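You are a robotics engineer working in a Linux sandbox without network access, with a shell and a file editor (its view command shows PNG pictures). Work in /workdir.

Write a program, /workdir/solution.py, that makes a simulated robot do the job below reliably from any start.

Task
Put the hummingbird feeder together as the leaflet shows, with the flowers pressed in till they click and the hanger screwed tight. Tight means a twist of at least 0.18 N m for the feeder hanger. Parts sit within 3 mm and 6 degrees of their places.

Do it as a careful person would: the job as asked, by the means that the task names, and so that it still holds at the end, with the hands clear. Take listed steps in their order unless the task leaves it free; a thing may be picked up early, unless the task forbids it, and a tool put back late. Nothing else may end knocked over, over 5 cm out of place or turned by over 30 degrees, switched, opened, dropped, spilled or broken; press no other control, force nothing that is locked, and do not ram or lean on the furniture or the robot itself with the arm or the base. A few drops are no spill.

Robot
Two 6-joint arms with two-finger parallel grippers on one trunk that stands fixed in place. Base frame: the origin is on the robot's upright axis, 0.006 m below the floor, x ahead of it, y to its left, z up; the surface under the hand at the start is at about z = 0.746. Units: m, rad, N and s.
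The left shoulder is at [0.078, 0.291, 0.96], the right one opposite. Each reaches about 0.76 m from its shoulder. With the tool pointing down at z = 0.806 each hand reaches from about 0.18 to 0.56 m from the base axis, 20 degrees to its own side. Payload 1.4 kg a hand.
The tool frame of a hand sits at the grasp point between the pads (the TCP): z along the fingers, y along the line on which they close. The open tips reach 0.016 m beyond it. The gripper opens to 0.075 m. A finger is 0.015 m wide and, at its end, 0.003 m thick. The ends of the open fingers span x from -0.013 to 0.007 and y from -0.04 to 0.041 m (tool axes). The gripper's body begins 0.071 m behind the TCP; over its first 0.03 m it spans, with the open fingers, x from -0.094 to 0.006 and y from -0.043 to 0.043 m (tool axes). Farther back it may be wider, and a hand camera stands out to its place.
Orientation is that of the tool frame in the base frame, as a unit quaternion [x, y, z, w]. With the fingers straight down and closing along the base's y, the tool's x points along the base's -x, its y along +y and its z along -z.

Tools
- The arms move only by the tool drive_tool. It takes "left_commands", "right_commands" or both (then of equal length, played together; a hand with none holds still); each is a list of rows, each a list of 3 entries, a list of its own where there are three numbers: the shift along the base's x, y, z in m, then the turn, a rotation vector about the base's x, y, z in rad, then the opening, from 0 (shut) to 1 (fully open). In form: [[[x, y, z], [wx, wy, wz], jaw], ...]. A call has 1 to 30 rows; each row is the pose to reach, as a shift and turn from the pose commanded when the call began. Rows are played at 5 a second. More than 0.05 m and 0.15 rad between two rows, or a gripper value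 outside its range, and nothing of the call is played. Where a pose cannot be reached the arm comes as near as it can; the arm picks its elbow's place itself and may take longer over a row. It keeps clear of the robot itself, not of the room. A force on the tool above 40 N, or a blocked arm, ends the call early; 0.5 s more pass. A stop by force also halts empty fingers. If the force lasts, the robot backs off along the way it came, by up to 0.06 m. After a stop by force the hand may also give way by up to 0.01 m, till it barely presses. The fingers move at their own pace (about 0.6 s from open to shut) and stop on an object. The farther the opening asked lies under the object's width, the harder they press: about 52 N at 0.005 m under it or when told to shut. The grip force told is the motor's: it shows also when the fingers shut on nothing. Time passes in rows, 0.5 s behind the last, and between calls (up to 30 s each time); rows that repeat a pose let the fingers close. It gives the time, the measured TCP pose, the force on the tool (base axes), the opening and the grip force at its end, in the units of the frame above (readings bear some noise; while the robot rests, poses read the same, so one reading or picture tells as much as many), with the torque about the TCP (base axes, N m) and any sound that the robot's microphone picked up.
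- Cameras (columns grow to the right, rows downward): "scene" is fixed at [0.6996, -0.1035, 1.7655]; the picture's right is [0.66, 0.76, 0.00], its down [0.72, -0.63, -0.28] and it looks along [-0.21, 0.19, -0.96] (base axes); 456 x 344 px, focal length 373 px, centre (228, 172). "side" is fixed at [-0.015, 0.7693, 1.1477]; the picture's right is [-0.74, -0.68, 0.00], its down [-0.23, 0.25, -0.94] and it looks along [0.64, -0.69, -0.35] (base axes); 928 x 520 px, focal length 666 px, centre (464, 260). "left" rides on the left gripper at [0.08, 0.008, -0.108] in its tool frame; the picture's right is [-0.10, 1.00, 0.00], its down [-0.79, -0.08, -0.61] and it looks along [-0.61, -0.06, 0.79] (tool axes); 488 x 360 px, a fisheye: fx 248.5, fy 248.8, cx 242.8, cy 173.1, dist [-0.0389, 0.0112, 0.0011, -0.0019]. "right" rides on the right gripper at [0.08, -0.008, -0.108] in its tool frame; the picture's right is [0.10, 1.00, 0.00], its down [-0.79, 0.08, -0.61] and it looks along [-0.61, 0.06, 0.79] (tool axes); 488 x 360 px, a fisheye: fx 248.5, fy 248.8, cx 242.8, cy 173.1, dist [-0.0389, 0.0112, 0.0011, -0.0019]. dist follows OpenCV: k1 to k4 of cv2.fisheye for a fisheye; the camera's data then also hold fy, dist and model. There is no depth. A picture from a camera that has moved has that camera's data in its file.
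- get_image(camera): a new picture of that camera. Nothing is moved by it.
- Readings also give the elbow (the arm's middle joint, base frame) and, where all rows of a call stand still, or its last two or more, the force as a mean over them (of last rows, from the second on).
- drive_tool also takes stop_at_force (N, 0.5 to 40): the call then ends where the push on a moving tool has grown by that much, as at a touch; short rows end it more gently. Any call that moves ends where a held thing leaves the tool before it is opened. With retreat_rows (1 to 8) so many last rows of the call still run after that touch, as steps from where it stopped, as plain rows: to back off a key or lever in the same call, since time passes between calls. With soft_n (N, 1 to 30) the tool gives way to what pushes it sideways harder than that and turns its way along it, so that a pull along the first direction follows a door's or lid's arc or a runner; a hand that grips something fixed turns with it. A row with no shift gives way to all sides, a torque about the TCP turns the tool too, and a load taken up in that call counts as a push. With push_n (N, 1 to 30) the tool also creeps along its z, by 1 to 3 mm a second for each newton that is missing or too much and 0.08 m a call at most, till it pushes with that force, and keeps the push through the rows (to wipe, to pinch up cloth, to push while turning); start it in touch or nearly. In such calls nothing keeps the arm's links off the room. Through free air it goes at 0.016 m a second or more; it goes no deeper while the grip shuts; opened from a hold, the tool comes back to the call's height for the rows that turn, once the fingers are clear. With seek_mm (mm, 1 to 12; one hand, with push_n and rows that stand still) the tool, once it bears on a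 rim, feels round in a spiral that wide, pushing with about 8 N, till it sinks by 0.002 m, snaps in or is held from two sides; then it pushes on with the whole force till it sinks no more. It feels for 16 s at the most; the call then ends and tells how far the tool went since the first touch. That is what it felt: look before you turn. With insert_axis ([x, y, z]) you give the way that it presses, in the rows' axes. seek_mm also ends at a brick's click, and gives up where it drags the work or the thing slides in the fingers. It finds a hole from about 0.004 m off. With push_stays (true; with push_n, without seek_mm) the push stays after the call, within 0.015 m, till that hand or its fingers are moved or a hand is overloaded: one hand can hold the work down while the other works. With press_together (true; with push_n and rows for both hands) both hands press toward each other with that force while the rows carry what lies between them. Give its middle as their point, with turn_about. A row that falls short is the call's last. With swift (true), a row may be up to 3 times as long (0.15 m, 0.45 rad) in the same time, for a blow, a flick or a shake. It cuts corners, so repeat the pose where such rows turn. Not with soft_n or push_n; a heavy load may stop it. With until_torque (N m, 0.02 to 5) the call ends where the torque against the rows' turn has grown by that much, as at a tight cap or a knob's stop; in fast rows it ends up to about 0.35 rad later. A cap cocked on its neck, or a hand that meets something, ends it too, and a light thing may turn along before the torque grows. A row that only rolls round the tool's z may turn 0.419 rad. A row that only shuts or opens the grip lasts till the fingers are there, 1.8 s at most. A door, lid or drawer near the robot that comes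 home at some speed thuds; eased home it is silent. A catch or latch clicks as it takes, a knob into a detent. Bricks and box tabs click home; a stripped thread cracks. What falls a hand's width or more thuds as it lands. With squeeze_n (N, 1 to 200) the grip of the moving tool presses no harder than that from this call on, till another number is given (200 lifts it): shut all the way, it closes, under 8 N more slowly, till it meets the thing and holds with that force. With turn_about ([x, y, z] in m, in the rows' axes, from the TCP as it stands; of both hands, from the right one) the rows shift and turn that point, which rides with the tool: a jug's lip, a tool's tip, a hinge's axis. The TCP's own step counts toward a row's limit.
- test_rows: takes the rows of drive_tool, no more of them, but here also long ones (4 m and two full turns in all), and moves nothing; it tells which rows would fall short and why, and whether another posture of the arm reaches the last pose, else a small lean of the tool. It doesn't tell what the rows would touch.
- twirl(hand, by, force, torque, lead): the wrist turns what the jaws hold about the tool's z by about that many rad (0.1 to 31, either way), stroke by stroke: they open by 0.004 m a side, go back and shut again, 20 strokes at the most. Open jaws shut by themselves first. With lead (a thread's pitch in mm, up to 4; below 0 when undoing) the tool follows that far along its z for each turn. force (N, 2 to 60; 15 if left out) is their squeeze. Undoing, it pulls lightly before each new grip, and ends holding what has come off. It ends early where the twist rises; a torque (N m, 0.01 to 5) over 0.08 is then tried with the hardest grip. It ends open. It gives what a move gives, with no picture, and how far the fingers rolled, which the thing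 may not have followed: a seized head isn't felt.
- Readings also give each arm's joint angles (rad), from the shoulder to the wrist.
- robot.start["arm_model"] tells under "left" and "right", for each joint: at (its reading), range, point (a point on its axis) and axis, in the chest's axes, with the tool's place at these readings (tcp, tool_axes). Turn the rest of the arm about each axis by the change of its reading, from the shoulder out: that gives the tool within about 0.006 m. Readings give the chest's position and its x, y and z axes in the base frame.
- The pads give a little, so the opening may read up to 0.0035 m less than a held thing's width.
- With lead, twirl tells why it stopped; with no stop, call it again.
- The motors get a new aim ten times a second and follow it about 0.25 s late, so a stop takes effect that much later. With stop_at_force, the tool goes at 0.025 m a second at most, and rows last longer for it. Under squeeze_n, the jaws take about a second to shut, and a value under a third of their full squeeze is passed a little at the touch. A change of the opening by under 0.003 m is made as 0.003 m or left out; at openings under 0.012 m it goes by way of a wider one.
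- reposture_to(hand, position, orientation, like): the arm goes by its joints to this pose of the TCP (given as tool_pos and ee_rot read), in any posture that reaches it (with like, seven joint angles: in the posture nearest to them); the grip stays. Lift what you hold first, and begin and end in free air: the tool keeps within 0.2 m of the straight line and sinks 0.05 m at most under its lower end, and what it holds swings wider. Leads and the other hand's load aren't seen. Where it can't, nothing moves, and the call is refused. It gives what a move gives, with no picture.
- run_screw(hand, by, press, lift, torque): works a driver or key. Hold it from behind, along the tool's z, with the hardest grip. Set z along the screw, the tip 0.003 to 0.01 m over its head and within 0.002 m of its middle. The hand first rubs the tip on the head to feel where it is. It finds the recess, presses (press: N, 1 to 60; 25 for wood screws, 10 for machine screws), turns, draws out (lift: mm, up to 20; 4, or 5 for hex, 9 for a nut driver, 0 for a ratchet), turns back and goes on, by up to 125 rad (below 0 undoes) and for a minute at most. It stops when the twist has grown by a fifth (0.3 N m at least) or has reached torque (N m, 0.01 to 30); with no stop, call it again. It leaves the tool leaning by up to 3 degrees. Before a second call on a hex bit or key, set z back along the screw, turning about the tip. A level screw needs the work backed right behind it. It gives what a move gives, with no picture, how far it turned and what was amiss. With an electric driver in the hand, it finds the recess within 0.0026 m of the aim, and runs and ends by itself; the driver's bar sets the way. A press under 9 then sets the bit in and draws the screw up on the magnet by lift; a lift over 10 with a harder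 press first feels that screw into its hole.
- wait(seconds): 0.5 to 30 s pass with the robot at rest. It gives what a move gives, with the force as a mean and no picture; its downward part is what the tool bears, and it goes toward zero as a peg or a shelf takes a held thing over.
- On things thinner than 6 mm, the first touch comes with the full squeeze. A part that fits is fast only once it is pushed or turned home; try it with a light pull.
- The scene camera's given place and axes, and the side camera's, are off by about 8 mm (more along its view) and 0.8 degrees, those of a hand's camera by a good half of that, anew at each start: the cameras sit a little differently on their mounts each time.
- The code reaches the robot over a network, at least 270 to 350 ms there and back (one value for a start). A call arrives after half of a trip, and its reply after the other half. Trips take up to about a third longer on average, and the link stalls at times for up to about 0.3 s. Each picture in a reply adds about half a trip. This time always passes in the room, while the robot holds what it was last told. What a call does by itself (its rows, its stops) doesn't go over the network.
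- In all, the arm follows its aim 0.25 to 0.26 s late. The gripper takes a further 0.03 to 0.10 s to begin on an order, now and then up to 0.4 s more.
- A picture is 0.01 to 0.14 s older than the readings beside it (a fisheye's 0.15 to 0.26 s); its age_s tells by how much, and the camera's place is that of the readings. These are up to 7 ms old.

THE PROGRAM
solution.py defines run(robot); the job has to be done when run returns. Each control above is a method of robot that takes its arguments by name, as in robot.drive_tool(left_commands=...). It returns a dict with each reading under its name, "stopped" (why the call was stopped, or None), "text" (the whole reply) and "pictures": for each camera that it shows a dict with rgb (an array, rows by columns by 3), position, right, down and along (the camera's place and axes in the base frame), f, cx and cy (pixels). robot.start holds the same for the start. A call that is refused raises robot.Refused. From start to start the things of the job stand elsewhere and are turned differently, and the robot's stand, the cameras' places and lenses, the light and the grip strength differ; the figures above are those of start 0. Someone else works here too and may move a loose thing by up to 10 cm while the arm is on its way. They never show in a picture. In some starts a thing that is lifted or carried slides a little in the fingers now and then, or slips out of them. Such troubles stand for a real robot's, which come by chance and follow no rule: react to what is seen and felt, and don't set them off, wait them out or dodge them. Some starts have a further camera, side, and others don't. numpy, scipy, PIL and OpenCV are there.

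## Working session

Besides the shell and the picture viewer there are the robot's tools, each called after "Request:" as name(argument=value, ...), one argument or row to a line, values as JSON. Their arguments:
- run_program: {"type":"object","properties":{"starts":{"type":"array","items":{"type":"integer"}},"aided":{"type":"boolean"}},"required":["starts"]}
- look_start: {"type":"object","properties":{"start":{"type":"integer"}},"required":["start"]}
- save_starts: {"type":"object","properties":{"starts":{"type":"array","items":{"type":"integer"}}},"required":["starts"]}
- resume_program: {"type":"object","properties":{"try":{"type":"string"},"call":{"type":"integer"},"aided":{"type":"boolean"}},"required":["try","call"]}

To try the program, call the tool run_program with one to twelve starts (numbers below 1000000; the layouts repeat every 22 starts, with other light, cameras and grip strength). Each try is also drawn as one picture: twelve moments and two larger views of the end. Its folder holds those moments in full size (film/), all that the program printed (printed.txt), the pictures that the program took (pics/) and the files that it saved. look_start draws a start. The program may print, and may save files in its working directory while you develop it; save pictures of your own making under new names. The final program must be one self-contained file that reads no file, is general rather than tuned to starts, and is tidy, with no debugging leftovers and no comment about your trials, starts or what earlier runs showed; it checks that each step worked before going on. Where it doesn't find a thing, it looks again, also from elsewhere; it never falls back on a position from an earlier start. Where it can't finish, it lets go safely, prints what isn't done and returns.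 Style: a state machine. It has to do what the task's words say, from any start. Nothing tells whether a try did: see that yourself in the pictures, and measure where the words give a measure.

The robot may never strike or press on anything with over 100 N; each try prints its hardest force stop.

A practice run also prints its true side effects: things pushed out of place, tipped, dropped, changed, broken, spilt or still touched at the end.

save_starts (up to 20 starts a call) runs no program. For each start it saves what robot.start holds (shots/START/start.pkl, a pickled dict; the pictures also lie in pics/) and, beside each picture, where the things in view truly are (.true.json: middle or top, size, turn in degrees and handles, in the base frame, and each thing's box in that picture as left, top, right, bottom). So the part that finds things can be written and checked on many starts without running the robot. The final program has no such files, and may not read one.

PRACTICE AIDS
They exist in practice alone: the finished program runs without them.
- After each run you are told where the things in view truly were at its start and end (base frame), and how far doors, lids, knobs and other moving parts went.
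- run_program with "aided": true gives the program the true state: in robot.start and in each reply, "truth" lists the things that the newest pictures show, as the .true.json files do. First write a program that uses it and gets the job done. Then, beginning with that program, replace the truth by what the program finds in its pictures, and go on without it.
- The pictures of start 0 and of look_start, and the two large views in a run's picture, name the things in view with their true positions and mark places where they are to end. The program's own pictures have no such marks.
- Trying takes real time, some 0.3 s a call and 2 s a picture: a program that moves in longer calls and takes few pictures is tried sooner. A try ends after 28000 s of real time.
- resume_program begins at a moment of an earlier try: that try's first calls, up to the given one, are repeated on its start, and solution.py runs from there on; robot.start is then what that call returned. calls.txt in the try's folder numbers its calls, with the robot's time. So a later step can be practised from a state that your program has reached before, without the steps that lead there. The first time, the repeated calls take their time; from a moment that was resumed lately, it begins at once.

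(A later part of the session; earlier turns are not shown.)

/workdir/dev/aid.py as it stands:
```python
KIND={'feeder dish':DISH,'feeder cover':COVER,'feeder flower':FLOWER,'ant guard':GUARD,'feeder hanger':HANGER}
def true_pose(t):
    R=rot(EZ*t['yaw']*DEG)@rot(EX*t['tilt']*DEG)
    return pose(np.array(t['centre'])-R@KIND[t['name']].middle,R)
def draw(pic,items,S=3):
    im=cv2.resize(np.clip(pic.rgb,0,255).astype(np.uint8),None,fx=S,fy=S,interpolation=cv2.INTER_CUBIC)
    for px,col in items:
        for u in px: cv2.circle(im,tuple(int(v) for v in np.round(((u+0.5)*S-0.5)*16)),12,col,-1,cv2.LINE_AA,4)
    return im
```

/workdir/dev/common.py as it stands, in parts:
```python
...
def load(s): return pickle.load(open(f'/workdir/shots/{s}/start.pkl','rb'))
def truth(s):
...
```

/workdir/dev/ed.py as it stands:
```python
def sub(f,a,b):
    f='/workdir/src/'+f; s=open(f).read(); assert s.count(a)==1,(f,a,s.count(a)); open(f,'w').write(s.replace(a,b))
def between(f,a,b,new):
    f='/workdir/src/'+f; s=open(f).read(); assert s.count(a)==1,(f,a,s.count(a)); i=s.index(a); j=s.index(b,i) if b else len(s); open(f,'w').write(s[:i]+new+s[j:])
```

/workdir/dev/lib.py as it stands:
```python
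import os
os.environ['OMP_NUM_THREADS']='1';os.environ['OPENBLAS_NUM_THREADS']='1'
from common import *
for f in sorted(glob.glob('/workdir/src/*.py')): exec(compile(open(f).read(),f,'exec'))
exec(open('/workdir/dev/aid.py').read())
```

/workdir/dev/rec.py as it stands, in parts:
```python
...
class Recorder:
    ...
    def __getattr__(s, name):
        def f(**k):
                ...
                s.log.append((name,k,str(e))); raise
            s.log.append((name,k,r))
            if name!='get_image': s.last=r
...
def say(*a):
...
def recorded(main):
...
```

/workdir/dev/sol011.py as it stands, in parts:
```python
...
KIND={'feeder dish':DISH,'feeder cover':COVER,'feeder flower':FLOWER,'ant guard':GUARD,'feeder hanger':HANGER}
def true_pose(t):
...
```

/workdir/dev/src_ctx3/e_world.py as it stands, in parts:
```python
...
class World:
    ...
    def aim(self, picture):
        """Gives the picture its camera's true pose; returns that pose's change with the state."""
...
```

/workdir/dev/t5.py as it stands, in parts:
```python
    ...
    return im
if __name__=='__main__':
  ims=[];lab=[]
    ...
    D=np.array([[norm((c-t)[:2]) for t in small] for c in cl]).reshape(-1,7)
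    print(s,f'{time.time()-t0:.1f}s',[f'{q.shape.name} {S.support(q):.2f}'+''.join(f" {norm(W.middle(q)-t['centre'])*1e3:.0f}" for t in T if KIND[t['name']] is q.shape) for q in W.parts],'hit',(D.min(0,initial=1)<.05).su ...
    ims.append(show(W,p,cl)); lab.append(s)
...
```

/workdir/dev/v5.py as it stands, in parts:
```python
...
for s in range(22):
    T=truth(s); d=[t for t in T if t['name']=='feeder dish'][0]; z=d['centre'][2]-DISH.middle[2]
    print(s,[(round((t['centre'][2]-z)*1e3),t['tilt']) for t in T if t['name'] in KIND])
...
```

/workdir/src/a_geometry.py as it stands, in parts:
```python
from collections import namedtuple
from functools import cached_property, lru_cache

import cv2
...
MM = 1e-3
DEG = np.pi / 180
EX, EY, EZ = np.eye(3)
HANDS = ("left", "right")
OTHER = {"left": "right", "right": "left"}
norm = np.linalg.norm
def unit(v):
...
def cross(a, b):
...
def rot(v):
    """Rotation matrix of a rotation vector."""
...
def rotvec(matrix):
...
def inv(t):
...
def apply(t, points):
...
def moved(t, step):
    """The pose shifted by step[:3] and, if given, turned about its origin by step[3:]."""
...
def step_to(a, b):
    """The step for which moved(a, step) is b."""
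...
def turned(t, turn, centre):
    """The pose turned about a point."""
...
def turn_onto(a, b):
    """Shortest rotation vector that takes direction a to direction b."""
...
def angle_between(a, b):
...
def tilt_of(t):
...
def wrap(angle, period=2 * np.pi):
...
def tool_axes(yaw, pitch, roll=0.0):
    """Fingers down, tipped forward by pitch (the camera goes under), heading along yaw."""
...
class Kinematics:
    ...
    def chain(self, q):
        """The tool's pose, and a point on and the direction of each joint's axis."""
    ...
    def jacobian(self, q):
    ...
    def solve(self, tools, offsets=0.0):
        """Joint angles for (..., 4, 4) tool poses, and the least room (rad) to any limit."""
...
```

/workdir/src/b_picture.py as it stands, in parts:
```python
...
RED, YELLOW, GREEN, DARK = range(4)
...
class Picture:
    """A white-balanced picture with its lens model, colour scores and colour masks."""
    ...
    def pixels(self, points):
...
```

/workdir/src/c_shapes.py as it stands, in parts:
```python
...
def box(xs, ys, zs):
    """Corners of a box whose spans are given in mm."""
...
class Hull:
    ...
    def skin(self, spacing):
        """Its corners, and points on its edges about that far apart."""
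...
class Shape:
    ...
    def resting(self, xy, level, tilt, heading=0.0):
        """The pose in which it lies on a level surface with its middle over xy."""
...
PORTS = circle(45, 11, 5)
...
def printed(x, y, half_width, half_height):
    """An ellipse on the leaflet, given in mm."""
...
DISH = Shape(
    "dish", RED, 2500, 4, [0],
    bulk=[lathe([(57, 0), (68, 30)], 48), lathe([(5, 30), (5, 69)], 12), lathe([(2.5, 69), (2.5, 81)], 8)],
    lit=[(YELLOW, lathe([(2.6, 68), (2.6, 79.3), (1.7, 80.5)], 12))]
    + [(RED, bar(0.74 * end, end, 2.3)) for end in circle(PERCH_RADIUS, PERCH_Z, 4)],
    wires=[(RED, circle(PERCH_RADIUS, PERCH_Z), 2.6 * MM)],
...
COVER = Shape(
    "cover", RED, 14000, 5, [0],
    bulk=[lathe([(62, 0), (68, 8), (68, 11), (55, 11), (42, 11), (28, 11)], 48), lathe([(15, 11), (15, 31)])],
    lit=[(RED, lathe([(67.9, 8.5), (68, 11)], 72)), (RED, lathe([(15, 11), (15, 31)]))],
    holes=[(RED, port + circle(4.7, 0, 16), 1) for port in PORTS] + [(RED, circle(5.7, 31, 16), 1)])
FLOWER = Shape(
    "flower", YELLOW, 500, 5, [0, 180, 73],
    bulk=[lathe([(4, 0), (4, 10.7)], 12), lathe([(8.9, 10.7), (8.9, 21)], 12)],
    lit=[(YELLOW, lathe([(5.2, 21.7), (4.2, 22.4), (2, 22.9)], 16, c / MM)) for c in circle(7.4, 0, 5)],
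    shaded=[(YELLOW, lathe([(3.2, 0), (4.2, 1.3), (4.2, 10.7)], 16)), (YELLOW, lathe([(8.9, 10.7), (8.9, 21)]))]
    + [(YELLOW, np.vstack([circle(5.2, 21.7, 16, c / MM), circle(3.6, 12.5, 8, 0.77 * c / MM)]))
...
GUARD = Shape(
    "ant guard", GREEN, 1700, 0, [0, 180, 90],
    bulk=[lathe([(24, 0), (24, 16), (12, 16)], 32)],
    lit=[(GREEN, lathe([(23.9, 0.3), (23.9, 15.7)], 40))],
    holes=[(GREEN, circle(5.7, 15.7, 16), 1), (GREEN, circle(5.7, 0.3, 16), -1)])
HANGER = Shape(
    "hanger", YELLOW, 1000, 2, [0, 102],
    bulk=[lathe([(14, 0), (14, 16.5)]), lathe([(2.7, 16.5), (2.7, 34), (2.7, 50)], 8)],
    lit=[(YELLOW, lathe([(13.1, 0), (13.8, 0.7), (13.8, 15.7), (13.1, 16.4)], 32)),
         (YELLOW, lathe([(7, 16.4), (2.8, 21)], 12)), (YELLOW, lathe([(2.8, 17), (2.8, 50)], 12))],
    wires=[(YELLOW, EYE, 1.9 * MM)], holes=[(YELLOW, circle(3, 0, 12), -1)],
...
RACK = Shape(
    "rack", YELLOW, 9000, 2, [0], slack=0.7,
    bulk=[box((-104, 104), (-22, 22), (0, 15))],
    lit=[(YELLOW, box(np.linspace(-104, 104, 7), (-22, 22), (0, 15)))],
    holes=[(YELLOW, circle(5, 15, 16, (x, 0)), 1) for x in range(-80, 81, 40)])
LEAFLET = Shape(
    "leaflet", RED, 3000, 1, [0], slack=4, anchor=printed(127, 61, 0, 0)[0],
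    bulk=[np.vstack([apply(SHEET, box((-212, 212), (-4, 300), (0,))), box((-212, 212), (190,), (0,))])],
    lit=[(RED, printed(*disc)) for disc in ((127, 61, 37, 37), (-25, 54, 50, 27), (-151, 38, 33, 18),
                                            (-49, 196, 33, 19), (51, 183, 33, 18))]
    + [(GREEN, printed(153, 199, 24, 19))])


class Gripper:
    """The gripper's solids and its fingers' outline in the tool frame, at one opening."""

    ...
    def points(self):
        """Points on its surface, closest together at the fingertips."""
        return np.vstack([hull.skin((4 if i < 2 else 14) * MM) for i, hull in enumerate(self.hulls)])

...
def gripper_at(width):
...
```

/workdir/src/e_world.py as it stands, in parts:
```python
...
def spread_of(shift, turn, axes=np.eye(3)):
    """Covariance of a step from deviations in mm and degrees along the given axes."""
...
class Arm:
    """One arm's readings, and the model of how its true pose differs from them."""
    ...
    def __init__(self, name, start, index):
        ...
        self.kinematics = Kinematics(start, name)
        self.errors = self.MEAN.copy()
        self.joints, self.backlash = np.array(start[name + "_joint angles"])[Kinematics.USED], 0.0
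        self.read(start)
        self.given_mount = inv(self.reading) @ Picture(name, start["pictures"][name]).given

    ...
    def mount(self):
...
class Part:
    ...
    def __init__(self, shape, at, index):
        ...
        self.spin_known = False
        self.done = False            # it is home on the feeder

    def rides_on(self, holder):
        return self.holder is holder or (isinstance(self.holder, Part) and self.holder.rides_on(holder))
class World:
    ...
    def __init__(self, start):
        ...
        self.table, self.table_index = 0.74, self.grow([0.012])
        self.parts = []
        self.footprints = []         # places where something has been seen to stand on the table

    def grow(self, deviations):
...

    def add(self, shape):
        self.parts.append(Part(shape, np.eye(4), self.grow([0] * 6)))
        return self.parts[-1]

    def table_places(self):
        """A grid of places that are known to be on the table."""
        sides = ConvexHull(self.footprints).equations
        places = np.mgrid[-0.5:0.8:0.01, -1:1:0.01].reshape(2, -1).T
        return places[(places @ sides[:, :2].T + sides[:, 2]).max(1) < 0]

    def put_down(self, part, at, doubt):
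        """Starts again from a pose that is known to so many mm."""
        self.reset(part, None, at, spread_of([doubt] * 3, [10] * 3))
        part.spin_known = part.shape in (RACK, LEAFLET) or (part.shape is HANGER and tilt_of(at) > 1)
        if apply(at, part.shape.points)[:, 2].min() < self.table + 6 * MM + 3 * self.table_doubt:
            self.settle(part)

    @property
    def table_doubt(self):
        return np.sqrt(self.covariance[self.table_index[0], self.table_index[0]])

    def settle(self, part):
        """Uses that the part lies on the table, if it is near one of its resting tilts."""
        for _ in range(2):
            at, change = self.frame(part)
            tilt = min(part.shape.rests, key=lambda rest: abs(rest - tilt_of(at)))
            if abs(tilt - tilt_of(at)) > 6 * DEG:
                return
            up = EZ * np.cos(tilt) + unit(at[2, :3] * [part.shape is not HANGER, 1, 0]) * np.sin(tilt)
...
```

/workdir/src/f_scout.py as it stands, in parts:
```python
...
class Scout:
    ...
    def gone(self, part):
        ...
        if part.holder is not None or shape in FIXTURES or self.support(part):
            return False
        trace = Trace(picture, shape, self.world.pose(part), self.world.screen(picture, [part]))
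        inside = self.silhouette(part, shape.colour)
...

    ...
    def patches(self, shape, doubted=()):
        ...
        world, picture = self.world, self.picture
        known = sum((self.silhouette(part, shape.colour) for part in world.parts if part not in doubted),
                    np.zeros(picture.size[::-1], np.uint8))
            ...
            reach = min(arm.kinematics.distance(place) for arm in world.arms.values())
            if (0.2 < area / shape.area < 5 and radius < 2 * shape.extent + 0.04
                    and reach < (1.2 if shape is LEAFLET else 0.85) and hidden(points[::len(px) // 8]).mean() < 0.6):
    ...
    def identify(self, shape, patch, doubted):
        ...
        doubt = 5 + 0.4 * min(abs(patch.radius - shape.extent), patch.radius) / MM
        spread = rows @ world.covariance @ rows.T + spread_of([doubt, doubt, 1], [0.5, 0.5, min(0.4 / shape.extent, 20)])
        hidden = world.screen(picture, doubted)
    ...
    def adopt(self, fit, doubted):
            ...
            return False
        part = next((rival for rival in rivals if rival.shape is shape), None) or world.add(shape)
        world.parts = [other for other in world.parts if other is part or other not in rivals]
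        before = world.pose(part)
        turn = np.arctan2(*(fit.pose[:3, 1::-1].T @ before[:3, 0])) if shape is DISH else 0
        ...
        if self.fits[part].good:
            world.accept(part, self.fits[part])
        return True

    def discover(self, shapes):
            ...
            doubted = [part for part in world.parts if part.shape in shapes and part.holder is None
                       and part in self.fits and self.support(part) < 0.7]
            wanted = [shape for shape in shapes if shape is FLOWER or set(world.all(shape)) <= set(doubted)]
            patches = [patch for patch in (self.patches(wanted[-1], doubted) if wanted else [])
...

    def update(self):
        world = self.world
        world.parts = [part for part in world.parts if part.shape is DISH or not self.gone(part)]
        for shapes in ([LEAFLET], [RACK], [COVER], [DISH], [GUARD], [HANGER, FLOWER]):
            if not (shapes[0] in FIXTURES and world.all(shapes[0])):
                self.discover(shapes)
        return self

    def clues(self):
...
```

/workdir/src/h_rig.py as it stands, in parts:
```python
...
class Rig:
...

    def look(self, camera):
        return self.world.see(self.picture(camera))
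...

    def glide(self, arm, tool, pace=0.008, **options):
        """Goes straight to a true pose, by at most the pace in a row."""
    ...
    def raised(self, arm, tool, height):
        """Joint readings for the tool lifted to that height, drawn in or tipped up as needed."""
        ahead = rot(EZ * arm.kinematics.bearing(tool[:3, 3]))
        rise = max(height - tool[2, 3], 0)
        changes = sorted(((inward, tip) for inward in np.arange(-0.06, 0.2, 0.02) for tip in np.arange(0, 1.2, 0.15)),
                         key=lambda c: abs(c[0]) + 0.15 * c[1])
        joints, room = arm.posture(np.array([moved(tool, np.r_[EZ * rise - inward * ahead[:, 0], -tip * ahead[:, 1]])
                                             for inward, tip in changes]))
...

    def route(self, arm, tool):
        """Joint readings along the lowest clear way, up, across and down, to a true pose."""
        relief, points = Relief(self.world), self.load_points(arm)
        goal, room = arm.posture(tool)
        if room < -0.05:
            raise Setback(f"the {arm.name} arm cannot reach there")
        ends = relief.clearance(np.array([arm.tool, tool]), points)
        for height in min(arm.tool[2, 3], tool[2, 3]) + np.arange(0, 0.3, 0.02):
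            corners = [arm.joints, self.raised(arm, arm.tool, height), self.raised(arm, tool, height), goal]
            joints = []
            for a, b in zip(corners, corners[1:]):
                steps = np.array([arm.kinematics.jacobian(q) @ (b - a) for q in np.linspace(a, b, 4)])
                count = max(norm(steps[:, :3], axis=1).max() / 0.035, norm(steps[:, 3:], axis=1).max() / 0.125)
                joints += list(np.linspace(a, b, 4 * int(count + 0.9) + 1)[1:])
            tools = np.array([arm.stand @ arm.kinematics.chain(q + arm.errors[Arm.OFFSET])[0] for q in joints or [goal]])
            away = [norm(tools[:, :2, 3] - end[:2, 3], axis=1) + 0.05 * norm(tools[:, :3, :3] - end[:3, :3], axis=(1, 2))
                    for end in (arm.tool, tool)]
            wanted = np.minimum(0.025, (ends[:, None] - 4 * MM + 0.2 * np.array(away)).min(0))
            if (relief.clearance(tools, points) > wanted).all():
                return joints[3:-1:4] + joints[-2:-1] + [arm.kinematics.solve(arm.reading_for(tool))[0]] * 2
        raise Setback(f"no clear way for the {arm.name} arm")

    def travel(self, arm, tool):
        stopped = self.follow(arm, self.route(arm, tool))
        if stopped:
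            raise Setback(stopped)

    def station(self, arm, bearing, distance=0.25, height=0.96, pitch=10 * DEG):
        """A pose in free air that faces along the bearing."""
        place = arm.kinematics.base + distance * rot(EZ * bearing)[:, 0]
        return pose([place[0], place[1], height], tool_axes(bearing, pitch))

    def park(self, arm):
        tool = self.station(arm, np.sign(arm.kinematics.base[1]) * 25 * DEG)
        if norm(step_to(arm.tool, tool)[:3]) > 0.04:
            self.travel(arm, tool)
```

View /workdir/dev/a.png

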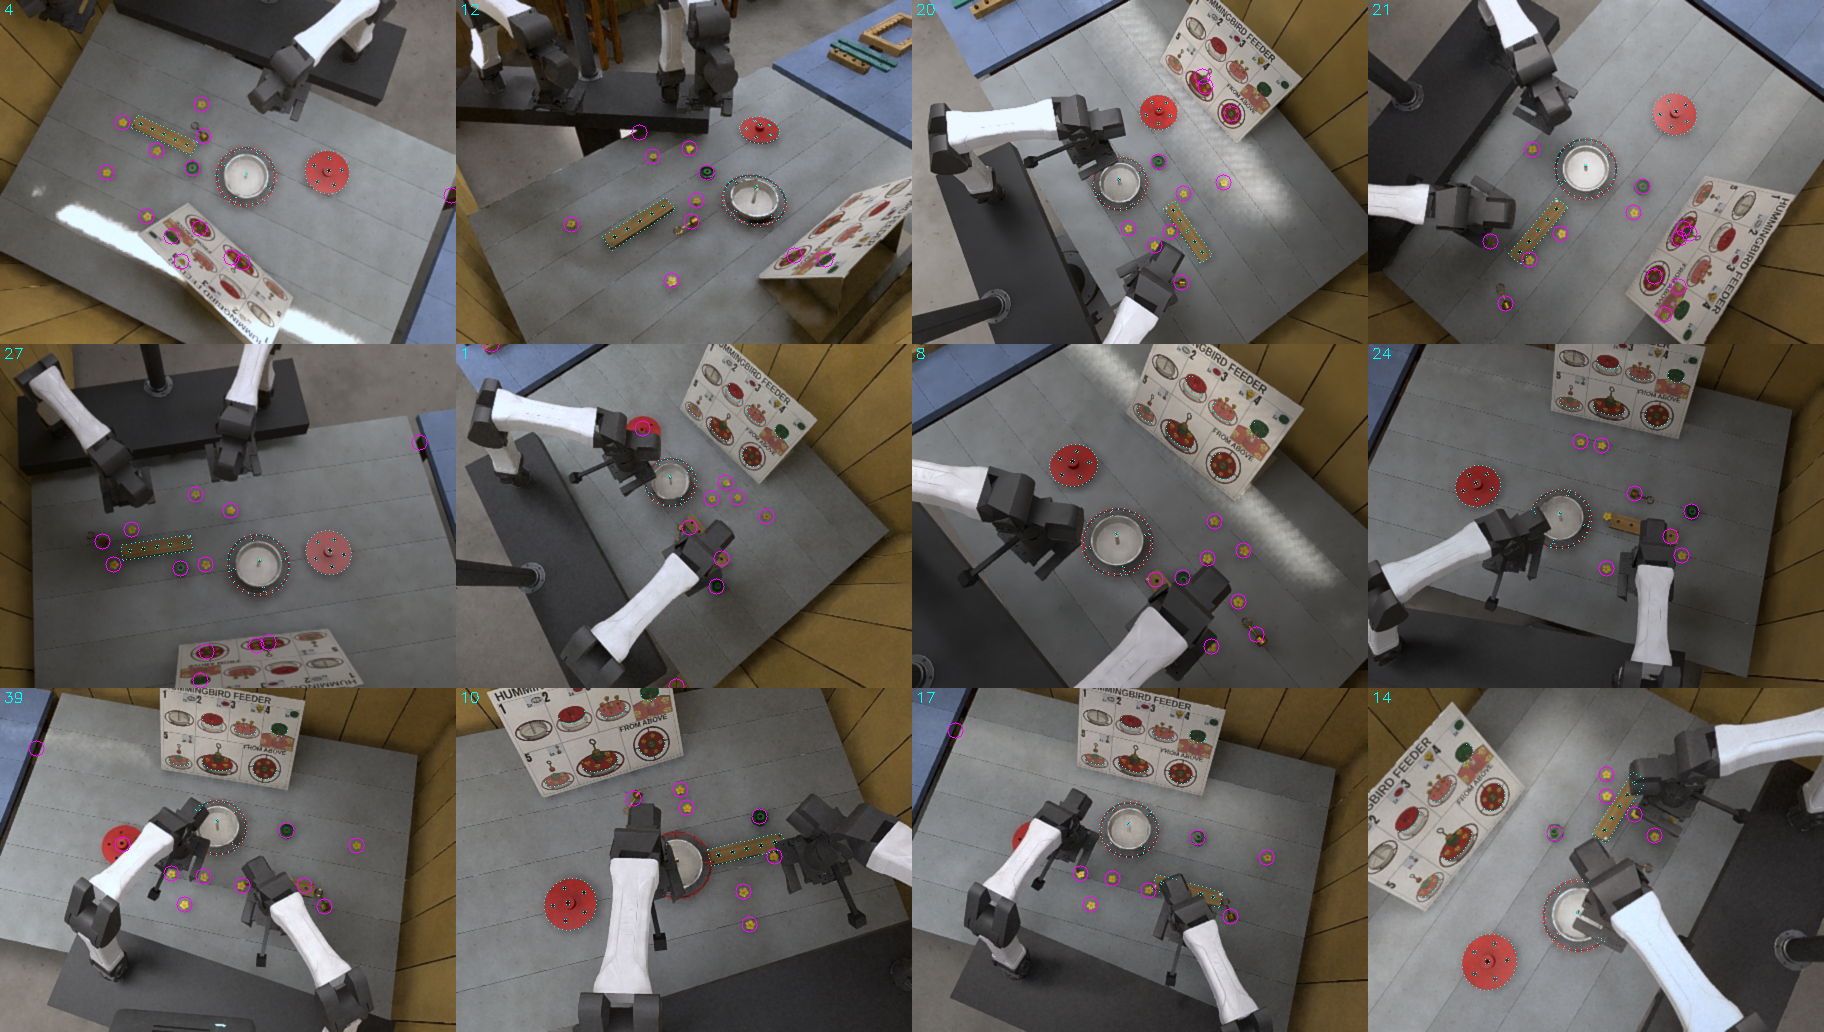

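```bash
cd /workdir/dev && cat > t6.py <<'E'
from lib import *
for s in (4,12,20,21,27):
    st=load(s); W=World(st); p=Picture('scene',st['pictures']['scene']); W.aim(p); S=Scout(W,p)
    for pa in S.patches(LEAFLET):
        f=S.identify(LEAFLET,pa,[]); print(s,p.pixels(pa.place).round(),round(pa.radius,3),f'{f.promise:.2f} {f.support:.2f} {f.surprise:.0f} {f.share:.2f}',len(f.trace))
E
python3 t6.py
```

```text
4 [327. 172.] 0.066 0.21 0.28 3 0.93 80
4 [229. 289.] 0.033 0.33 0.35 8 0.71 76
4 [233. 193.] 0.061 0.16 0.25 3 1.00 102
12 [303. 129.] 0.064 0.24 0.28 1 0.61 62
12 [423. 208.] 0.038 0.25 0.47 3 0.49 35
12 [309. 220.] 0.039 0.15 0.24 0 1.00 90
20 [246. 112.] 0.065 0.23 0.20 2 1.00 89
20 [307.  45.] 0.037 0.22 0.25 3 0.74 54
20 [318. 113.] 0.037 0.27 0.90 49 1.00 92
20 [287.  83.] 0.051 0.22 0.25 1 1.00 87
20 [208. 183.] 0.088 0.26 0.25 3 0.39 55
20 [325.  70.] 0.031 0.23 0.33 10 1.00 86
21 [306. 114.] 0.064 0.19 0.25 3 1.00 92
21 [358. 239.] 0.036 0.16 0.20 4 1.00 106
21 [286. 277.] 0.036 0.21 0.89 28 1.00 113
21 [315. 231.] 0.047 0.17 0.23 5 1.00 109
21 [332. 271.] 0.032 0.17 0.18 4 1.00 103
21 [436.  84.] 0.058 0.07 0.14 1 0.23 28
21 [299. 307.] 0.017 0.29 0.89 27 0.95 113
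27 [328. 208.] 0.062 0.16 0.21 2 1.00 96
27 [284. 326.] 0.032 0.27 0.33 2 0.22 24
```

```bash
cd /workdir/dev && python3 - <<'E'
from ed import *
sub('f_scout.py',"min(0.4 / shape.extent, 20)","3 + 0.2 / shape.extent")
sub('c_shapes.py','"leaflet", RED, 3000','"leaflet", RED, 1200')
sub('c_shapes.py','(-4, 300), (0,))','(-4, 300), (-4,))')
E
python3 t6.py | awk '$(NF-3)>0.45'; python3 t5.py 'range(20,40)' > tf.txt & python3 t5.py 'range(20)' > th.txt; wait; cat th.txt tf.txt | grep -v 'leaflet 0.[89]'
```

```text
4 [203. 231.] 0.021 0.19 0.81 5 1.00 198
4 [194. 222.] 0.014 0.29 0.82 4 1.00 198
4 [203. 261.] 0.027 0.45 0.80 17 1.00 197
12 [330. 260.] 0.02 0.23 0.81 2 1.00 209
12 [345. 252.] 0.013 0.43 0.81 3 1.00 209
20 [318. 113.] 0.037 0.45 0.81 2 1.00 159
20 [335.  91.] 0.022 0.37 0.81 20 1.00 157
20 [346. 101.] 0.021 0.17 0.80 23 1.00 157
21 [286. 277.] 0.036 0.17 0.81 9 1.00 205
21 [299. 307.] 0.017 0.21 0.81 19 0.94 205
21 [310. 292.] 0.018 0.42 0.82 14 1.00 205
27 [215. 307.] 0.02 0.40 0.84 1 1.00 209
27 [202. 309.] 0.013 0.23 0.84 3 1.00 209
5 4.4s ['leaflet 0.79', 'rack 0.84', 'cover 0.96 12', 'dish 0.95 12'] hit 6 false 0
11 3.5s ['leaflet 0.77', 'rack 0.78', 'cover 0.97 5', 'dish 0.94 5'] hit 6 false 1
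14 3.2s ['leaflet 0.78', 'rack 0.63', 'cover 0.97 16', 'dish 0.87 15'] hit 5 false 0
25 3.3s ['leaflet 0.78', 'rack 0.78', 'cover 0.95 12', 'dish 0.95 12'] hit 7 false 0
28 3.3s ['leaflet 0.79', 'rack 0.72', 'cover 0.93 10', 'dish 0.96 13'] hit 7 false 0
34 2.4s ['leaflet 0.78', 'cover 0.86 18', 'dish 0.91 17'] hit 6 false 2
```

```bash
cd /workdir/dev && grep -E "loose|top push|touch" ../runs/011_start16/o.txt | cut -c1-170 | head -14; grep -A1 "top push 16" ../runs/011_start16/o.txt | tail -1; grep -A2 "top push 16" ../runs/011_start16/o.txt | grep "flower true" | cut -c1-200; grep -E "^[0-9]+ [0-9]+ -?[0-9]+ [0-9]+ \[" ../runs/009_start14/o.txt | cut -c1-210 | sed -n '1,3p;13,27p'
python3 - <<'E'
from common import *
import glob
for r in sorted(glob.glob('/workdir/runs/*/log.pkl')):
    L=pickle.load(open(r,'rb'))
    for i,(n,k,x) in enumerate(L):
        if isinstance(x,dict) and x.get('stopped'): print(r[14:26],i,x['stopped'][:250])
E
```

```text
86 touch [-1.9  1.4 -8.9] [0.2 0.4 0.1] [-0.7  0.   0.4] flower true [456. 117. 771.] tilt 0 yaw 75.0 est-true [ 0.7  0.9 -0.5] tilt 0.4
89 loose flower true [456. 117. 770.] tilt 0 yaw 75.0 est-true [ 0.5 -0.1  1.6] tilt 2.0 [ 1.4  1.3 -7.7]
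96 top push 5 [-2.3  1.1 13.1] [-0.1  0.6  0.1] [-0.36  0.07  5.17] []
98 top push 8 [-2.4  2.3 11.4] [-0.1  0.8  0.1] [-0.59  0.15  7.71] ['snap']
100 top push 12 [-2.9  2.9 10.9] [0.  0.7 0.2] [-0.07 -0.27 12.38] ['snap']
102 top push 16 [-3.3  2.8 10.2] [0.  0.7 0.2] [-0.2   0.12 16.26] ['snap']
123 touch [-1.  -1.5 -9.5] [-0.4  0.3  0. ] [-0.3 -0.6  0.5] flower true [443.  63. 770.] tilt 1 yaw 65.0 est-true [0.7 1.  0.2] tilt 0.5
126 loose flower true [443.  63. 770.] tilt 0 yaw 65.0 est-true [0.3 0.7 1.4] tilt 1.3 [-0.8  1.8 -8.4]
132 top push 5 [-2.1 -0.5 13. ] [-0.6  0.2  0.5] [-0.46 -0.42  6.26] []
134 top push 8 [-2.6 -1.1 11.5] [-0.6  0.2  0.5] [-0.59 -0.91  7.95] ['snap']
136 top push 12 [-3.4 -1.6 10.6] [-0.8  0.3  0.5] [-0.8  -0.27 12.67] ['snap']
138 top push 16 [-3.5 -1.9 10.2] [-1.   0.3  0.5] [-0.85 -0.85 16.54] ['snap']
162 touch [-2.1 -2.5 -9.5] [-0.4  0.5 -0.3] [-1.  -0.4  1.5] flower true [487.  36. 770.] tilt 1 yaw 30.0 est-true [ 0.4 -1.5  0.4] tilt 0.6
165 loose flower true [487.  36. 770.] tilt 0 yaw 30.0 est-true [ 0.5 -0.6  0.9] tilt 0.5 [ 0.1  2.4 -9. ]
186   see d:0.64/0/0.8 c:0.70/3/0.6 a:0.92/0/1.0 f:0.87/1/0.7 f:0.77/9/0.7 f:0.76/4/0.7
107 flower true [456. 117. 769.] tilt 0 yaw 75.0 est-true [1.3 0.4 0.1] tilt 1.3 cover true [485.  83. 773.] tilt 0 yaw -14.0 est-true [ 1.6 -0.1 -0.5] tilt 0.3
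143 flower true [444.  64. 769.] tilt 0 yaw 65.0 est-true [-0.1  0.5  0.6] tilt 0.8 cover true [485.  82. 773.] tilt 0 yaw -13.0 est-true [ 0.6 -0.1 -0.3] tilt 0.2
186 flower true [489.  37. 769.] tilt 0 yaw 30.0 est-true [ 0.1 -0.3  0.6] tilt 0.1 cover true [486.  82. 773.] tilt 0 yaw -14.0 est-true [ 0.3 -0.3 -0.2] tilt 0.2
107 0 30 10 [-1.7  1.8 71. ] [0.1 0.5 0.5] [-0.02 -0.65 10.48] [ 0.03 -0.01  0.01] None [] (array([420., 160., 844.]), -62.0, 0) (array([420., 160., 775.]), -107.0, 0)
109 0 -30 10 [-1.5  1.6 71. ] [0.4 0.7 0.5] [0.21 0.12 9.02] [-0.07 -0.03  0.  ] None [] (array([420., 160., 843.]), -121.0, 0) (array([420., 160., 775.]), -107.0, 0)
111 0 -90 10 [-1.2  1.4 70.9] [ 0.1  0.5 -0.1] [ 1.29 -0.66  8.12] [0.08 0.13 0.  ] None [] (array([420., 160., 843.]), 178.0, 0) (array([420., 160., 775.]), -107.0, 0)
168 4 30 10 [-1.   1.1 68.9] [-0.1  0.6  0.2] [ 0.85 -0.83 10.79] [ 0.04  0.05 -0.03] None [] (array([416., 164., 842.]), -59.0, 0) (array([416., 164., 775.]), -106.0, 0)
170 4 -30 10 [-1.2  1.4 68.9] [0.3 0.5 0.2] [1.14 0.   9.74] [-0.07  0.08  0.01] None [] (array([416., 164., 841.]), -119.0, 0) (array([416., 164., 775.]), -106.0, 0)
172 4 -90 10 [-0.3  1.5 68.8] [0.7 0.4 0.6] [-0.68  0.44  8.97] [-0.17 -0.39 -0.01] None [] (array([416., 164., 841.]), -178.0, 0) (array([416., 164., 775.]), -106.0, 0)
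182 5 30 10 [-1.3  1.7 68.8] [0.1 0.4 0.5] [ 0.05 -1.64 10.75] [0.29 0.02 0.02] None [] (array([415., 165., 841.]), 122.0, 0) (array([415., 165., 775.]), -107.0, 0)
184 5 -30 10 [-1.6  1.9 68.8] [0.4 0.7 0.5] [-0.88 -0.19  8.4 ] [ 0.16 -0.33  0.02] None [] (array([416., 165., 841.]), 62.0, 0) (array([415., 165., 775.]), -107.0, 0)
186 5 -90 10 [-0.3  2.5 68.8] [0.5 0.  1.5] [0.29 0.16 8.68] [-0.04 -0.13  0.08] None [] (array([416., 166., 841.]), 3.0, 0) (array([416., 166., 775.]), -108.0, 0)
197 6 30 15 [ 1.6  5.  68. ] [0.3 0.4 1.6] [ 0.03 -0.3  14.19] [ 0.14 -0.07  0.1 ] None [] (array([419., 171., 841.]), -56.0, 0) (array([419., 171., 775.]), -157.0, 0)
199 6 -30 15 [-2.   4.9 68.1] [0.7 0.9 1.5] [-0.54  0.55 12.03] [ 0.11 -0.27  0.09] None [] (array([416., 171., 841.]), -116.0, 0) (array([416., 171., 775.]), 144.0, 0)
201 6 -90 15 [ 2.2  7.7 68.1] [ 1.2 -0.1  1.6] [ 1.16  0.34 12.17] [0.05 0.08 0.15] None [] (array([420., 173., 841.]), -176.0, 0) (array([420., 173., 775.]), 84.0, 0)
214 7 30 20 [-20.9  19.6  30.8] [ 4.8  5.3 -0.2] [-0.28  1.04  2.39] [ 0.07  0.05 -0.01] None [] (array([380., 153., 841.]), -160.0, 0) (array([380., 153., 775.]), 100.0, 0)
216 7 -30 20 [-23.    5.2  31.1] [0.9 6.5 0.7] [ 0.57 -0.02  2.18] [0.04 0.07 0.06] None [] (array([361., 147., 841.]), 173.0, 0) (array([361., 147., 775.]), 73.0, 0)
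218 7 -90 20 [-36.4   4.7  30.5] [0.4 9.7 0.9] [ 0.22 -0.9   3.03] [0.12 0.09 0.03] None [] (array([337., 160., 841.]), 148.0, 0) (array([337., 160., 775.]), 48.0, 0)
228 8 30 25 [-34.6   7.2   1.6] [2.6 7.5 0.3] [-2.04 -1.46 11.68] [0.19 0.03 0.06] None [] (array([342., 220., 849.]), 86.0, 11) (array([331., 225., 784.]), -14.0, 11)
230 8 -30 25 [-46.   18.8   2.5] [ 4.1 10.8  1.9] [-2.42  1.64  9.8 ] [ 0.08 -0.14  0.09] None [] (array([398., 242., 849.]), 21.0, 10) (array([398., 254., 784.]), -78.0, 10)
232 8 -90 25 [-49.1  28.7   5.2] [ 5.8 11.1  3.4] [-0.2   1.95 11.64] [ 0.06 -0.3   0.13] None [] (array([442., 210., 841.]), -36.0, 0) (array([442., 210., 775.]), -136.0, 0)Traceback (most recent call last):
  File "<stdin>", line 5, in <module>
ValueError: too many values to unpack (expected 3)
```

```bash
cd /workdir/dev && cat > ../src/g_plan.py <<'E'
# ---------------------------------------------------------------------------
# Planning grasps and regrasps
#
# In a proper grasp the fingers close on a level line across a part's axis.  Pitch and tilt
# are angles about that line, so the grasp keeps their difference, its lean.
# ---------------------------------------------------------------------------
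Grip = namedtuple("Grip", "height width depth")      # along the axis, across it, beyond the TCP

GRIPS = {shape: Grip(*np.multiply(grip, MM)) for shape, grip in {
    DISH: (66, 10, 9), COVER: (24, 31, 7), FLOWER: (21.5, 24, 10), GUARD: (11, 48, 9), HANGER: (11.5, 28, 8)}.items()}
CALYX_GRIP = Grip(12.5 * MM, 24 * MM, 10 * MM)
# Tilts (degrees) at which a part may be let go over the table, and the tilts it then settles at.
RELEASES = {DISH: {0: 0}, COVER: {0: 0}, FLOWER: {0: 0, 75: 75, 90: 75, 100: 75},
            GUARD: {0: 0, 10: 0, 25: 0, 90: 90, 100: 90}, HANGER: {0: 0, 15: 0, 20: 0, 25: 0, 100: 100}}
YAWS = np.arange(-180, 180, 15) * DEG
PITCHES = np.arange(-40, 61, 5) * DEG
REGRASP_COST = 4.0
HOVER = 0.05


class Hold(namedtuple("Hold", "point yaw pitch tilt grip roll cost arm gap", defaults=(0.0, 0.0, None, 0.0))):
    """A way to hold a part: the point between the fingers, the tool's angles and the part's tilt."""

    @property
    def tool(self):
        axes = tool_axes(self.yaw, self.pitch, self.roll)
        return pose(self.point - axes[:, 2] * self.grip.depth, axes)

    @property
    def opening(self):
        return self.grip.width + self.gap

    @property
    def grasp(self):
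        return self.arm, round((self.pitch - self.tilt) / (5 * DEG)) % 72

    def dearer(self, cost):
        return self._replace(cost=self.cost + cost)


def tilt_along(at, yaw):
    """A part's tilt, positive where its foot points along the yaw."""
    return np.arctan2(-at[0, 2] * np.cos(yaw) - at[1, 2] * np.sin(yaw), at[2, 2])


def over(value, limit, scale):
    return (np.maximum(value - limit, 0) / scale)**2


class Planner:
    """Finds the cheapest chain of grasps that brings one part to where it is wanted."""

    def __init__(self, world, part):
        self.world, self.part, self.shape = world, part, part.shape
        self.tight, self.roomy = Relief(world, part, 2 * MM), Relief(world, part, 8 * MM)
        self.next = {}           # grasp -> (cost to the end, hold in which it is let go, whether that is the goal)

    def hold(self, at, yaw, pitch):
        tilt = tilt_along(at, yaw)
        from_stem = self.shape is FLOWER and abs(wrap(pitch - tilt)) > 100 * DEG
        grip = CALYX_GRIP if from_stem else GRIPS[self.shape]
        return Hold(at[:3, 3] + at[:3, 2] * grip.height, yaw, pitch, tilt, grip)

    def holds(self, at, yaws=YAWS, pitches=PITCHES):
        """The ways in which the arms can hold the part at this pose."""
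        return self.rate([self.hold(at, yaw, pitch) for yaw in yaws for pitch in pitches])

    def rate(self, holds):
        """Keeps the holds that are within reach and clear, each with its arm, finger gap and cost."""
        tools = np.reshape([hold.tool for hold in holds], (-1, 4, 4))
        rooms, elbows = {}, {}
        for arm in self.world.arms.values():
            joints, room = arm.posture(np.array([tools, pose(EZ * HOVER) @ tools]))
            rooms[arm], elbows[arm] = np.minimum(room[0], room[1] + 0.04), joints[..., 2].min(0)
        some = np.flatnonzero(np.maximum(*rooms.values()) > 0.01)
        crowding, gaps = np.full(len(holds), np.inf), np.zeros(len(holds))
        for cost, relief, gap in ((0, self.roomy, 20 * MM), (1, self.tight, 16 * MM), (2.5, self.tight, 9 * MM)):
            clear = relief.clearance(tools[some], gripper_at(GRIPS[self.shape].width + gap).points) > 1.5 * MM
            crowding[some[clear]], gaps[some[clear]], some = cost, gap, some[~clear]
        rated = []
        for arm, room in rooms.items():
            for i in np.flatnonzero((room > 0.01) & (crowding < np.inf)):
                hold, bearing = holds[i], arm.kinematics.bearing(holds[i].point)
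                if bearing * arm.side > -65 * DEG:
                    cost = (crowding[i] + 0.1 / (room[i] + 0.04) + 0.25 * wrap(hold.yaw - bearing)**2
                            + ((hold.pitch - 8 * DEG) / (45 * DEG))**4 + over(0.9, elbows[arm][i], 0.25))
                    rated.append(hold._replace(arm=arm, gap=gaps[i]).dearer(cost))
        return rated

    @cached_property
    def spots(self):
        """Some free places on the table, each the roomiest of its neighbourhood."""
        places = self.world.table_places()
        room = self.tight.room(places)
        worth = np.minimum(room, self.shape.extent + 0.07) - 0.2 * np.abs(self.world.reach(places) - 0.35)
        worth[room < self.shape.radius + (0.06 if self.shape is HANGER else 0.02)] = -1
        spots = []
        while len(spots) < 10 and worth.max() > -1:
            spots.append(places[worth.argmax()])
            worth[norm(places - spots[-1], axis=1) < 0.09] = -1
        return spots

    def offer(self, hold, cost, final):
        if cost < self.next.get(hold.grasp, (np.inf,))[0]:
            self.next[hold.grasp] = cost, hold, final

    def cost_from(self, hold):
        return hold.cost + self.next.get(hold.grasp, (np.inf,))[0]

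    def add_goals(self, holds):
        for hold in holds:
            self.offer(hold, hold.cost, True)

    def add_regrasps(self):
        """Adds the ways that put the part down on the table and take it up again."""
        releases = {sign * a: sign * b for a, b in RELEASES[self.shape].items() for sign in (1, -1)}
        stops = []
        for tilt, rest in releases.items():
            at = self.shape.resting((0, 0), self.world.table, tilt * DEG, -np.pi / 2)
            holds = [self.hold(at, 0, pitch) for pitch in PITCHES]
            for hold in self.rate([hold._replace(point=np.array([*spot, hold.point[2]]), yaw=yaw)
                                   for spot in self.spots for yaw in YAWS for hold in holds]):
                heading = round(hold.yaw / DEG + 180 * (rest < 0)) % 360 if rest else None
                stops.append((hold, (*hold.point[:2], heading), abs(tilt - rest)))
        for _ in range(3):
            onward = {}
            for hold, place, fall in stops:
                if not fall:
                    onward[place] = min(onward.get(place, np.inf), self.cost_from(hold))
            for hold, place, fall in stops:
                self.offer(hold, hold.cost + REGRASP_COST + (fall / 15)**2 + onward.get(place, np.inf), False)

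    def best_pick(self):
        """The best proper grasp of the part where it lies, or None."""
        at = self.world.pose(self.part)
        heading = np.arctan2(at[1, 2], at[0, 2])
        holds = self.holds(at, YAWS if abs(at[2, 2]) > 0.98 else [heading, heading + np.pi])
        if min(map(self.cost_from, holds), default=0) > REGRASP_COST + 1:
            self.add_regrasps()
        return min((hold for hold in holds if self.cost_from(hold) < np.inf), key=self.cost_from, default=None)

    def best_release(self, held):
        """For a part in the hand: the hold in which to let it go, or None, and whether that is the goal."""
        if self.cost_from(held._replace(cost=0)) > REGRASP_COST + 1:
            self.add_regrasps()
        return self.next.get(held.grasp, (0, None, False))[1:]

    def best_haul(self):
        """For a part beyond a proper grasp: any pinch that reaches it, and the hold that sets it down nearer."""
        world, at = self.world, self.world.pose(self.part)
        grip = GRIPS[self.shape]._replace(height={FLOWER: 15 * MM, HANGER: 9 * MM}.get(self.shape, GRIPS[self.shape].height))
        centre = apply(at, EZ * grip.height)
        if self.shape is HANGER:         # the top of its barrel, clear of its shaft
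            centre, grip = centre + EZ * 11 * MM, grip._replace(depth=13 * MM)
        arm = min(world.arms.values(), key=lambda arm: arm.kinematics.distance(centre))
        rolls = {FLOWER: (0, 20, 28, 36, 44), GUARD: (0, 8, 15)}.get(self.shape, (0,))
        picks = self.rate([
            Hold(centre + EZ * rise * MM, arm.kinematics.bearing(centre) + swing * DEG, pitch * DEG, 0,
                 grip._replace(depth=grip.depth + short * MM), sign * roll * DEG, rise / 4 + short / 2 + (roll / 40)**2)
            for pitch in [*range(0, 50, 5), *range(50, 70, 2)] for roll in rolls for sign in (1, -1)
            for swing in (0, -8, 8, -20, 20) for rise in (0, 2, 4) for short in (0, 3)])
        for pick in sorted(picks, key=lambda hold: hold.cost)[:10]:
            places = world.table_places()
            reach = pick.arm.kinematics.distance(places)
            room = np.minimum(self.tight.room(places) - self.shape.extent * (2 if self.shape is HANGER else 1), 0.06)
            drops = self.rate([
                pick._replace(point=np.r_[places[i], pick.point[2]], yaw=pick.arm.kinematics.bearing(places[i]),
                              cost=over(reach[i], 0.4, 0.1) - room[i] / 0.02)
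                for i in np.flatnonzero((room > 0.02) & (reach < max(world.reach(centre) - 0.05, 0.4)))])
            drops = [drop for drop in drops if drop.arm is pick.arm]
            if drops:
                return pick, min(drops, key=lambda hold: hold.cost)
        return None, None


E
python3 - <<'E'
from ed import *
f='e_world.py'
sub(f,"""        self.errors = self.MEAN.copy()
""","""        self.side = np.sign(self.kinematics.base[1])
        self.errors = self.MEAN.copy()
""")
sub(f,"""        self.parts = []
""","""        self.parts = []
        self.slots = [self.grow([0] * 6) for _ in range(18)]
""")
between(f,"    def add(self, shape):","    def table_places",'''    def add(self, shape):
        free = [slot for slot in self.slots if all(slot is not part.index for part in self.parts)]
        self.parts.append(Part(shape, np.eye(4), free[0] if free else self.grow([0] * 6)))
        return self.parts[-1]

    def remove(self, lost):
        self.parts = [part for part in self.parts if part is not lost and not part.rides_on(lost)]

    def reach(self, places):
        """How far places are from the nearer arm."""
        return np.min([arm.kinematics.distance(places) for arm in self.arms.values()], 0)

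    def seats(self, shape):
        """The free places on the feeder for this kind of part: (holder, point in the holder's frame)."""
        dish, cover = self.one(DISH), self.one(COVER)
        if shape is FLOWER:
            seats = [(cover, port + EZ * SEATS[shape]) for port in PORTS] if cover and cover.done else []
        else:
            seats = [(dish, EZ * SEATS[shape])] if dish else []
        return [(holder, point) for holder, point in seats
                if not any(part.holder is holder and norm(part.local[:3, 3] - point) < 0.02 for part in self.all(shape))]

    def put_in(self, part, seat, doubt):
        """Starts again from a seat on the feeder, with a height that is known to so many mm."""
        self.reset(part, seat[0], pose(seat[1]), spread_of([0.5, 0.5, doubt], [doubt, doubt, 10]))
        part.spin_known = False

''')
sub('c_shapes.py','''class Gripper:''','''# Heights of the parts' undersides at home: over the dish's underside, and a flower's over its port.
SEATS = {COVER: 23 * MM, FLOWER: -10.7 * MM, GUARD: 54 * MM, HANGER: 70 * MM}


class Gripper:''')
sub('c_shapes.py','''    + [(GREEN, printed(153, 199, 24, 19))])


''','''    + [(GREEN, printed(153, 199, 24, 19))])

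''')
sub('c_shapes.py','''        """Points on its surface, closest together at the fingertips."""
        return np.vstack([hull.skin((4 if i < 2 else 14) * MM) for i, hull in enumerate(self.hulls)])''',
'''        """Points on its surface, closest together at the fingertips, and a little outside its camera."""
        camera = self.BODY[-1]
        return np.vstack([hull.skin((4 if i < 2 else 14) * MM) for i, hull in enumerate(self.hulls[:-1])]
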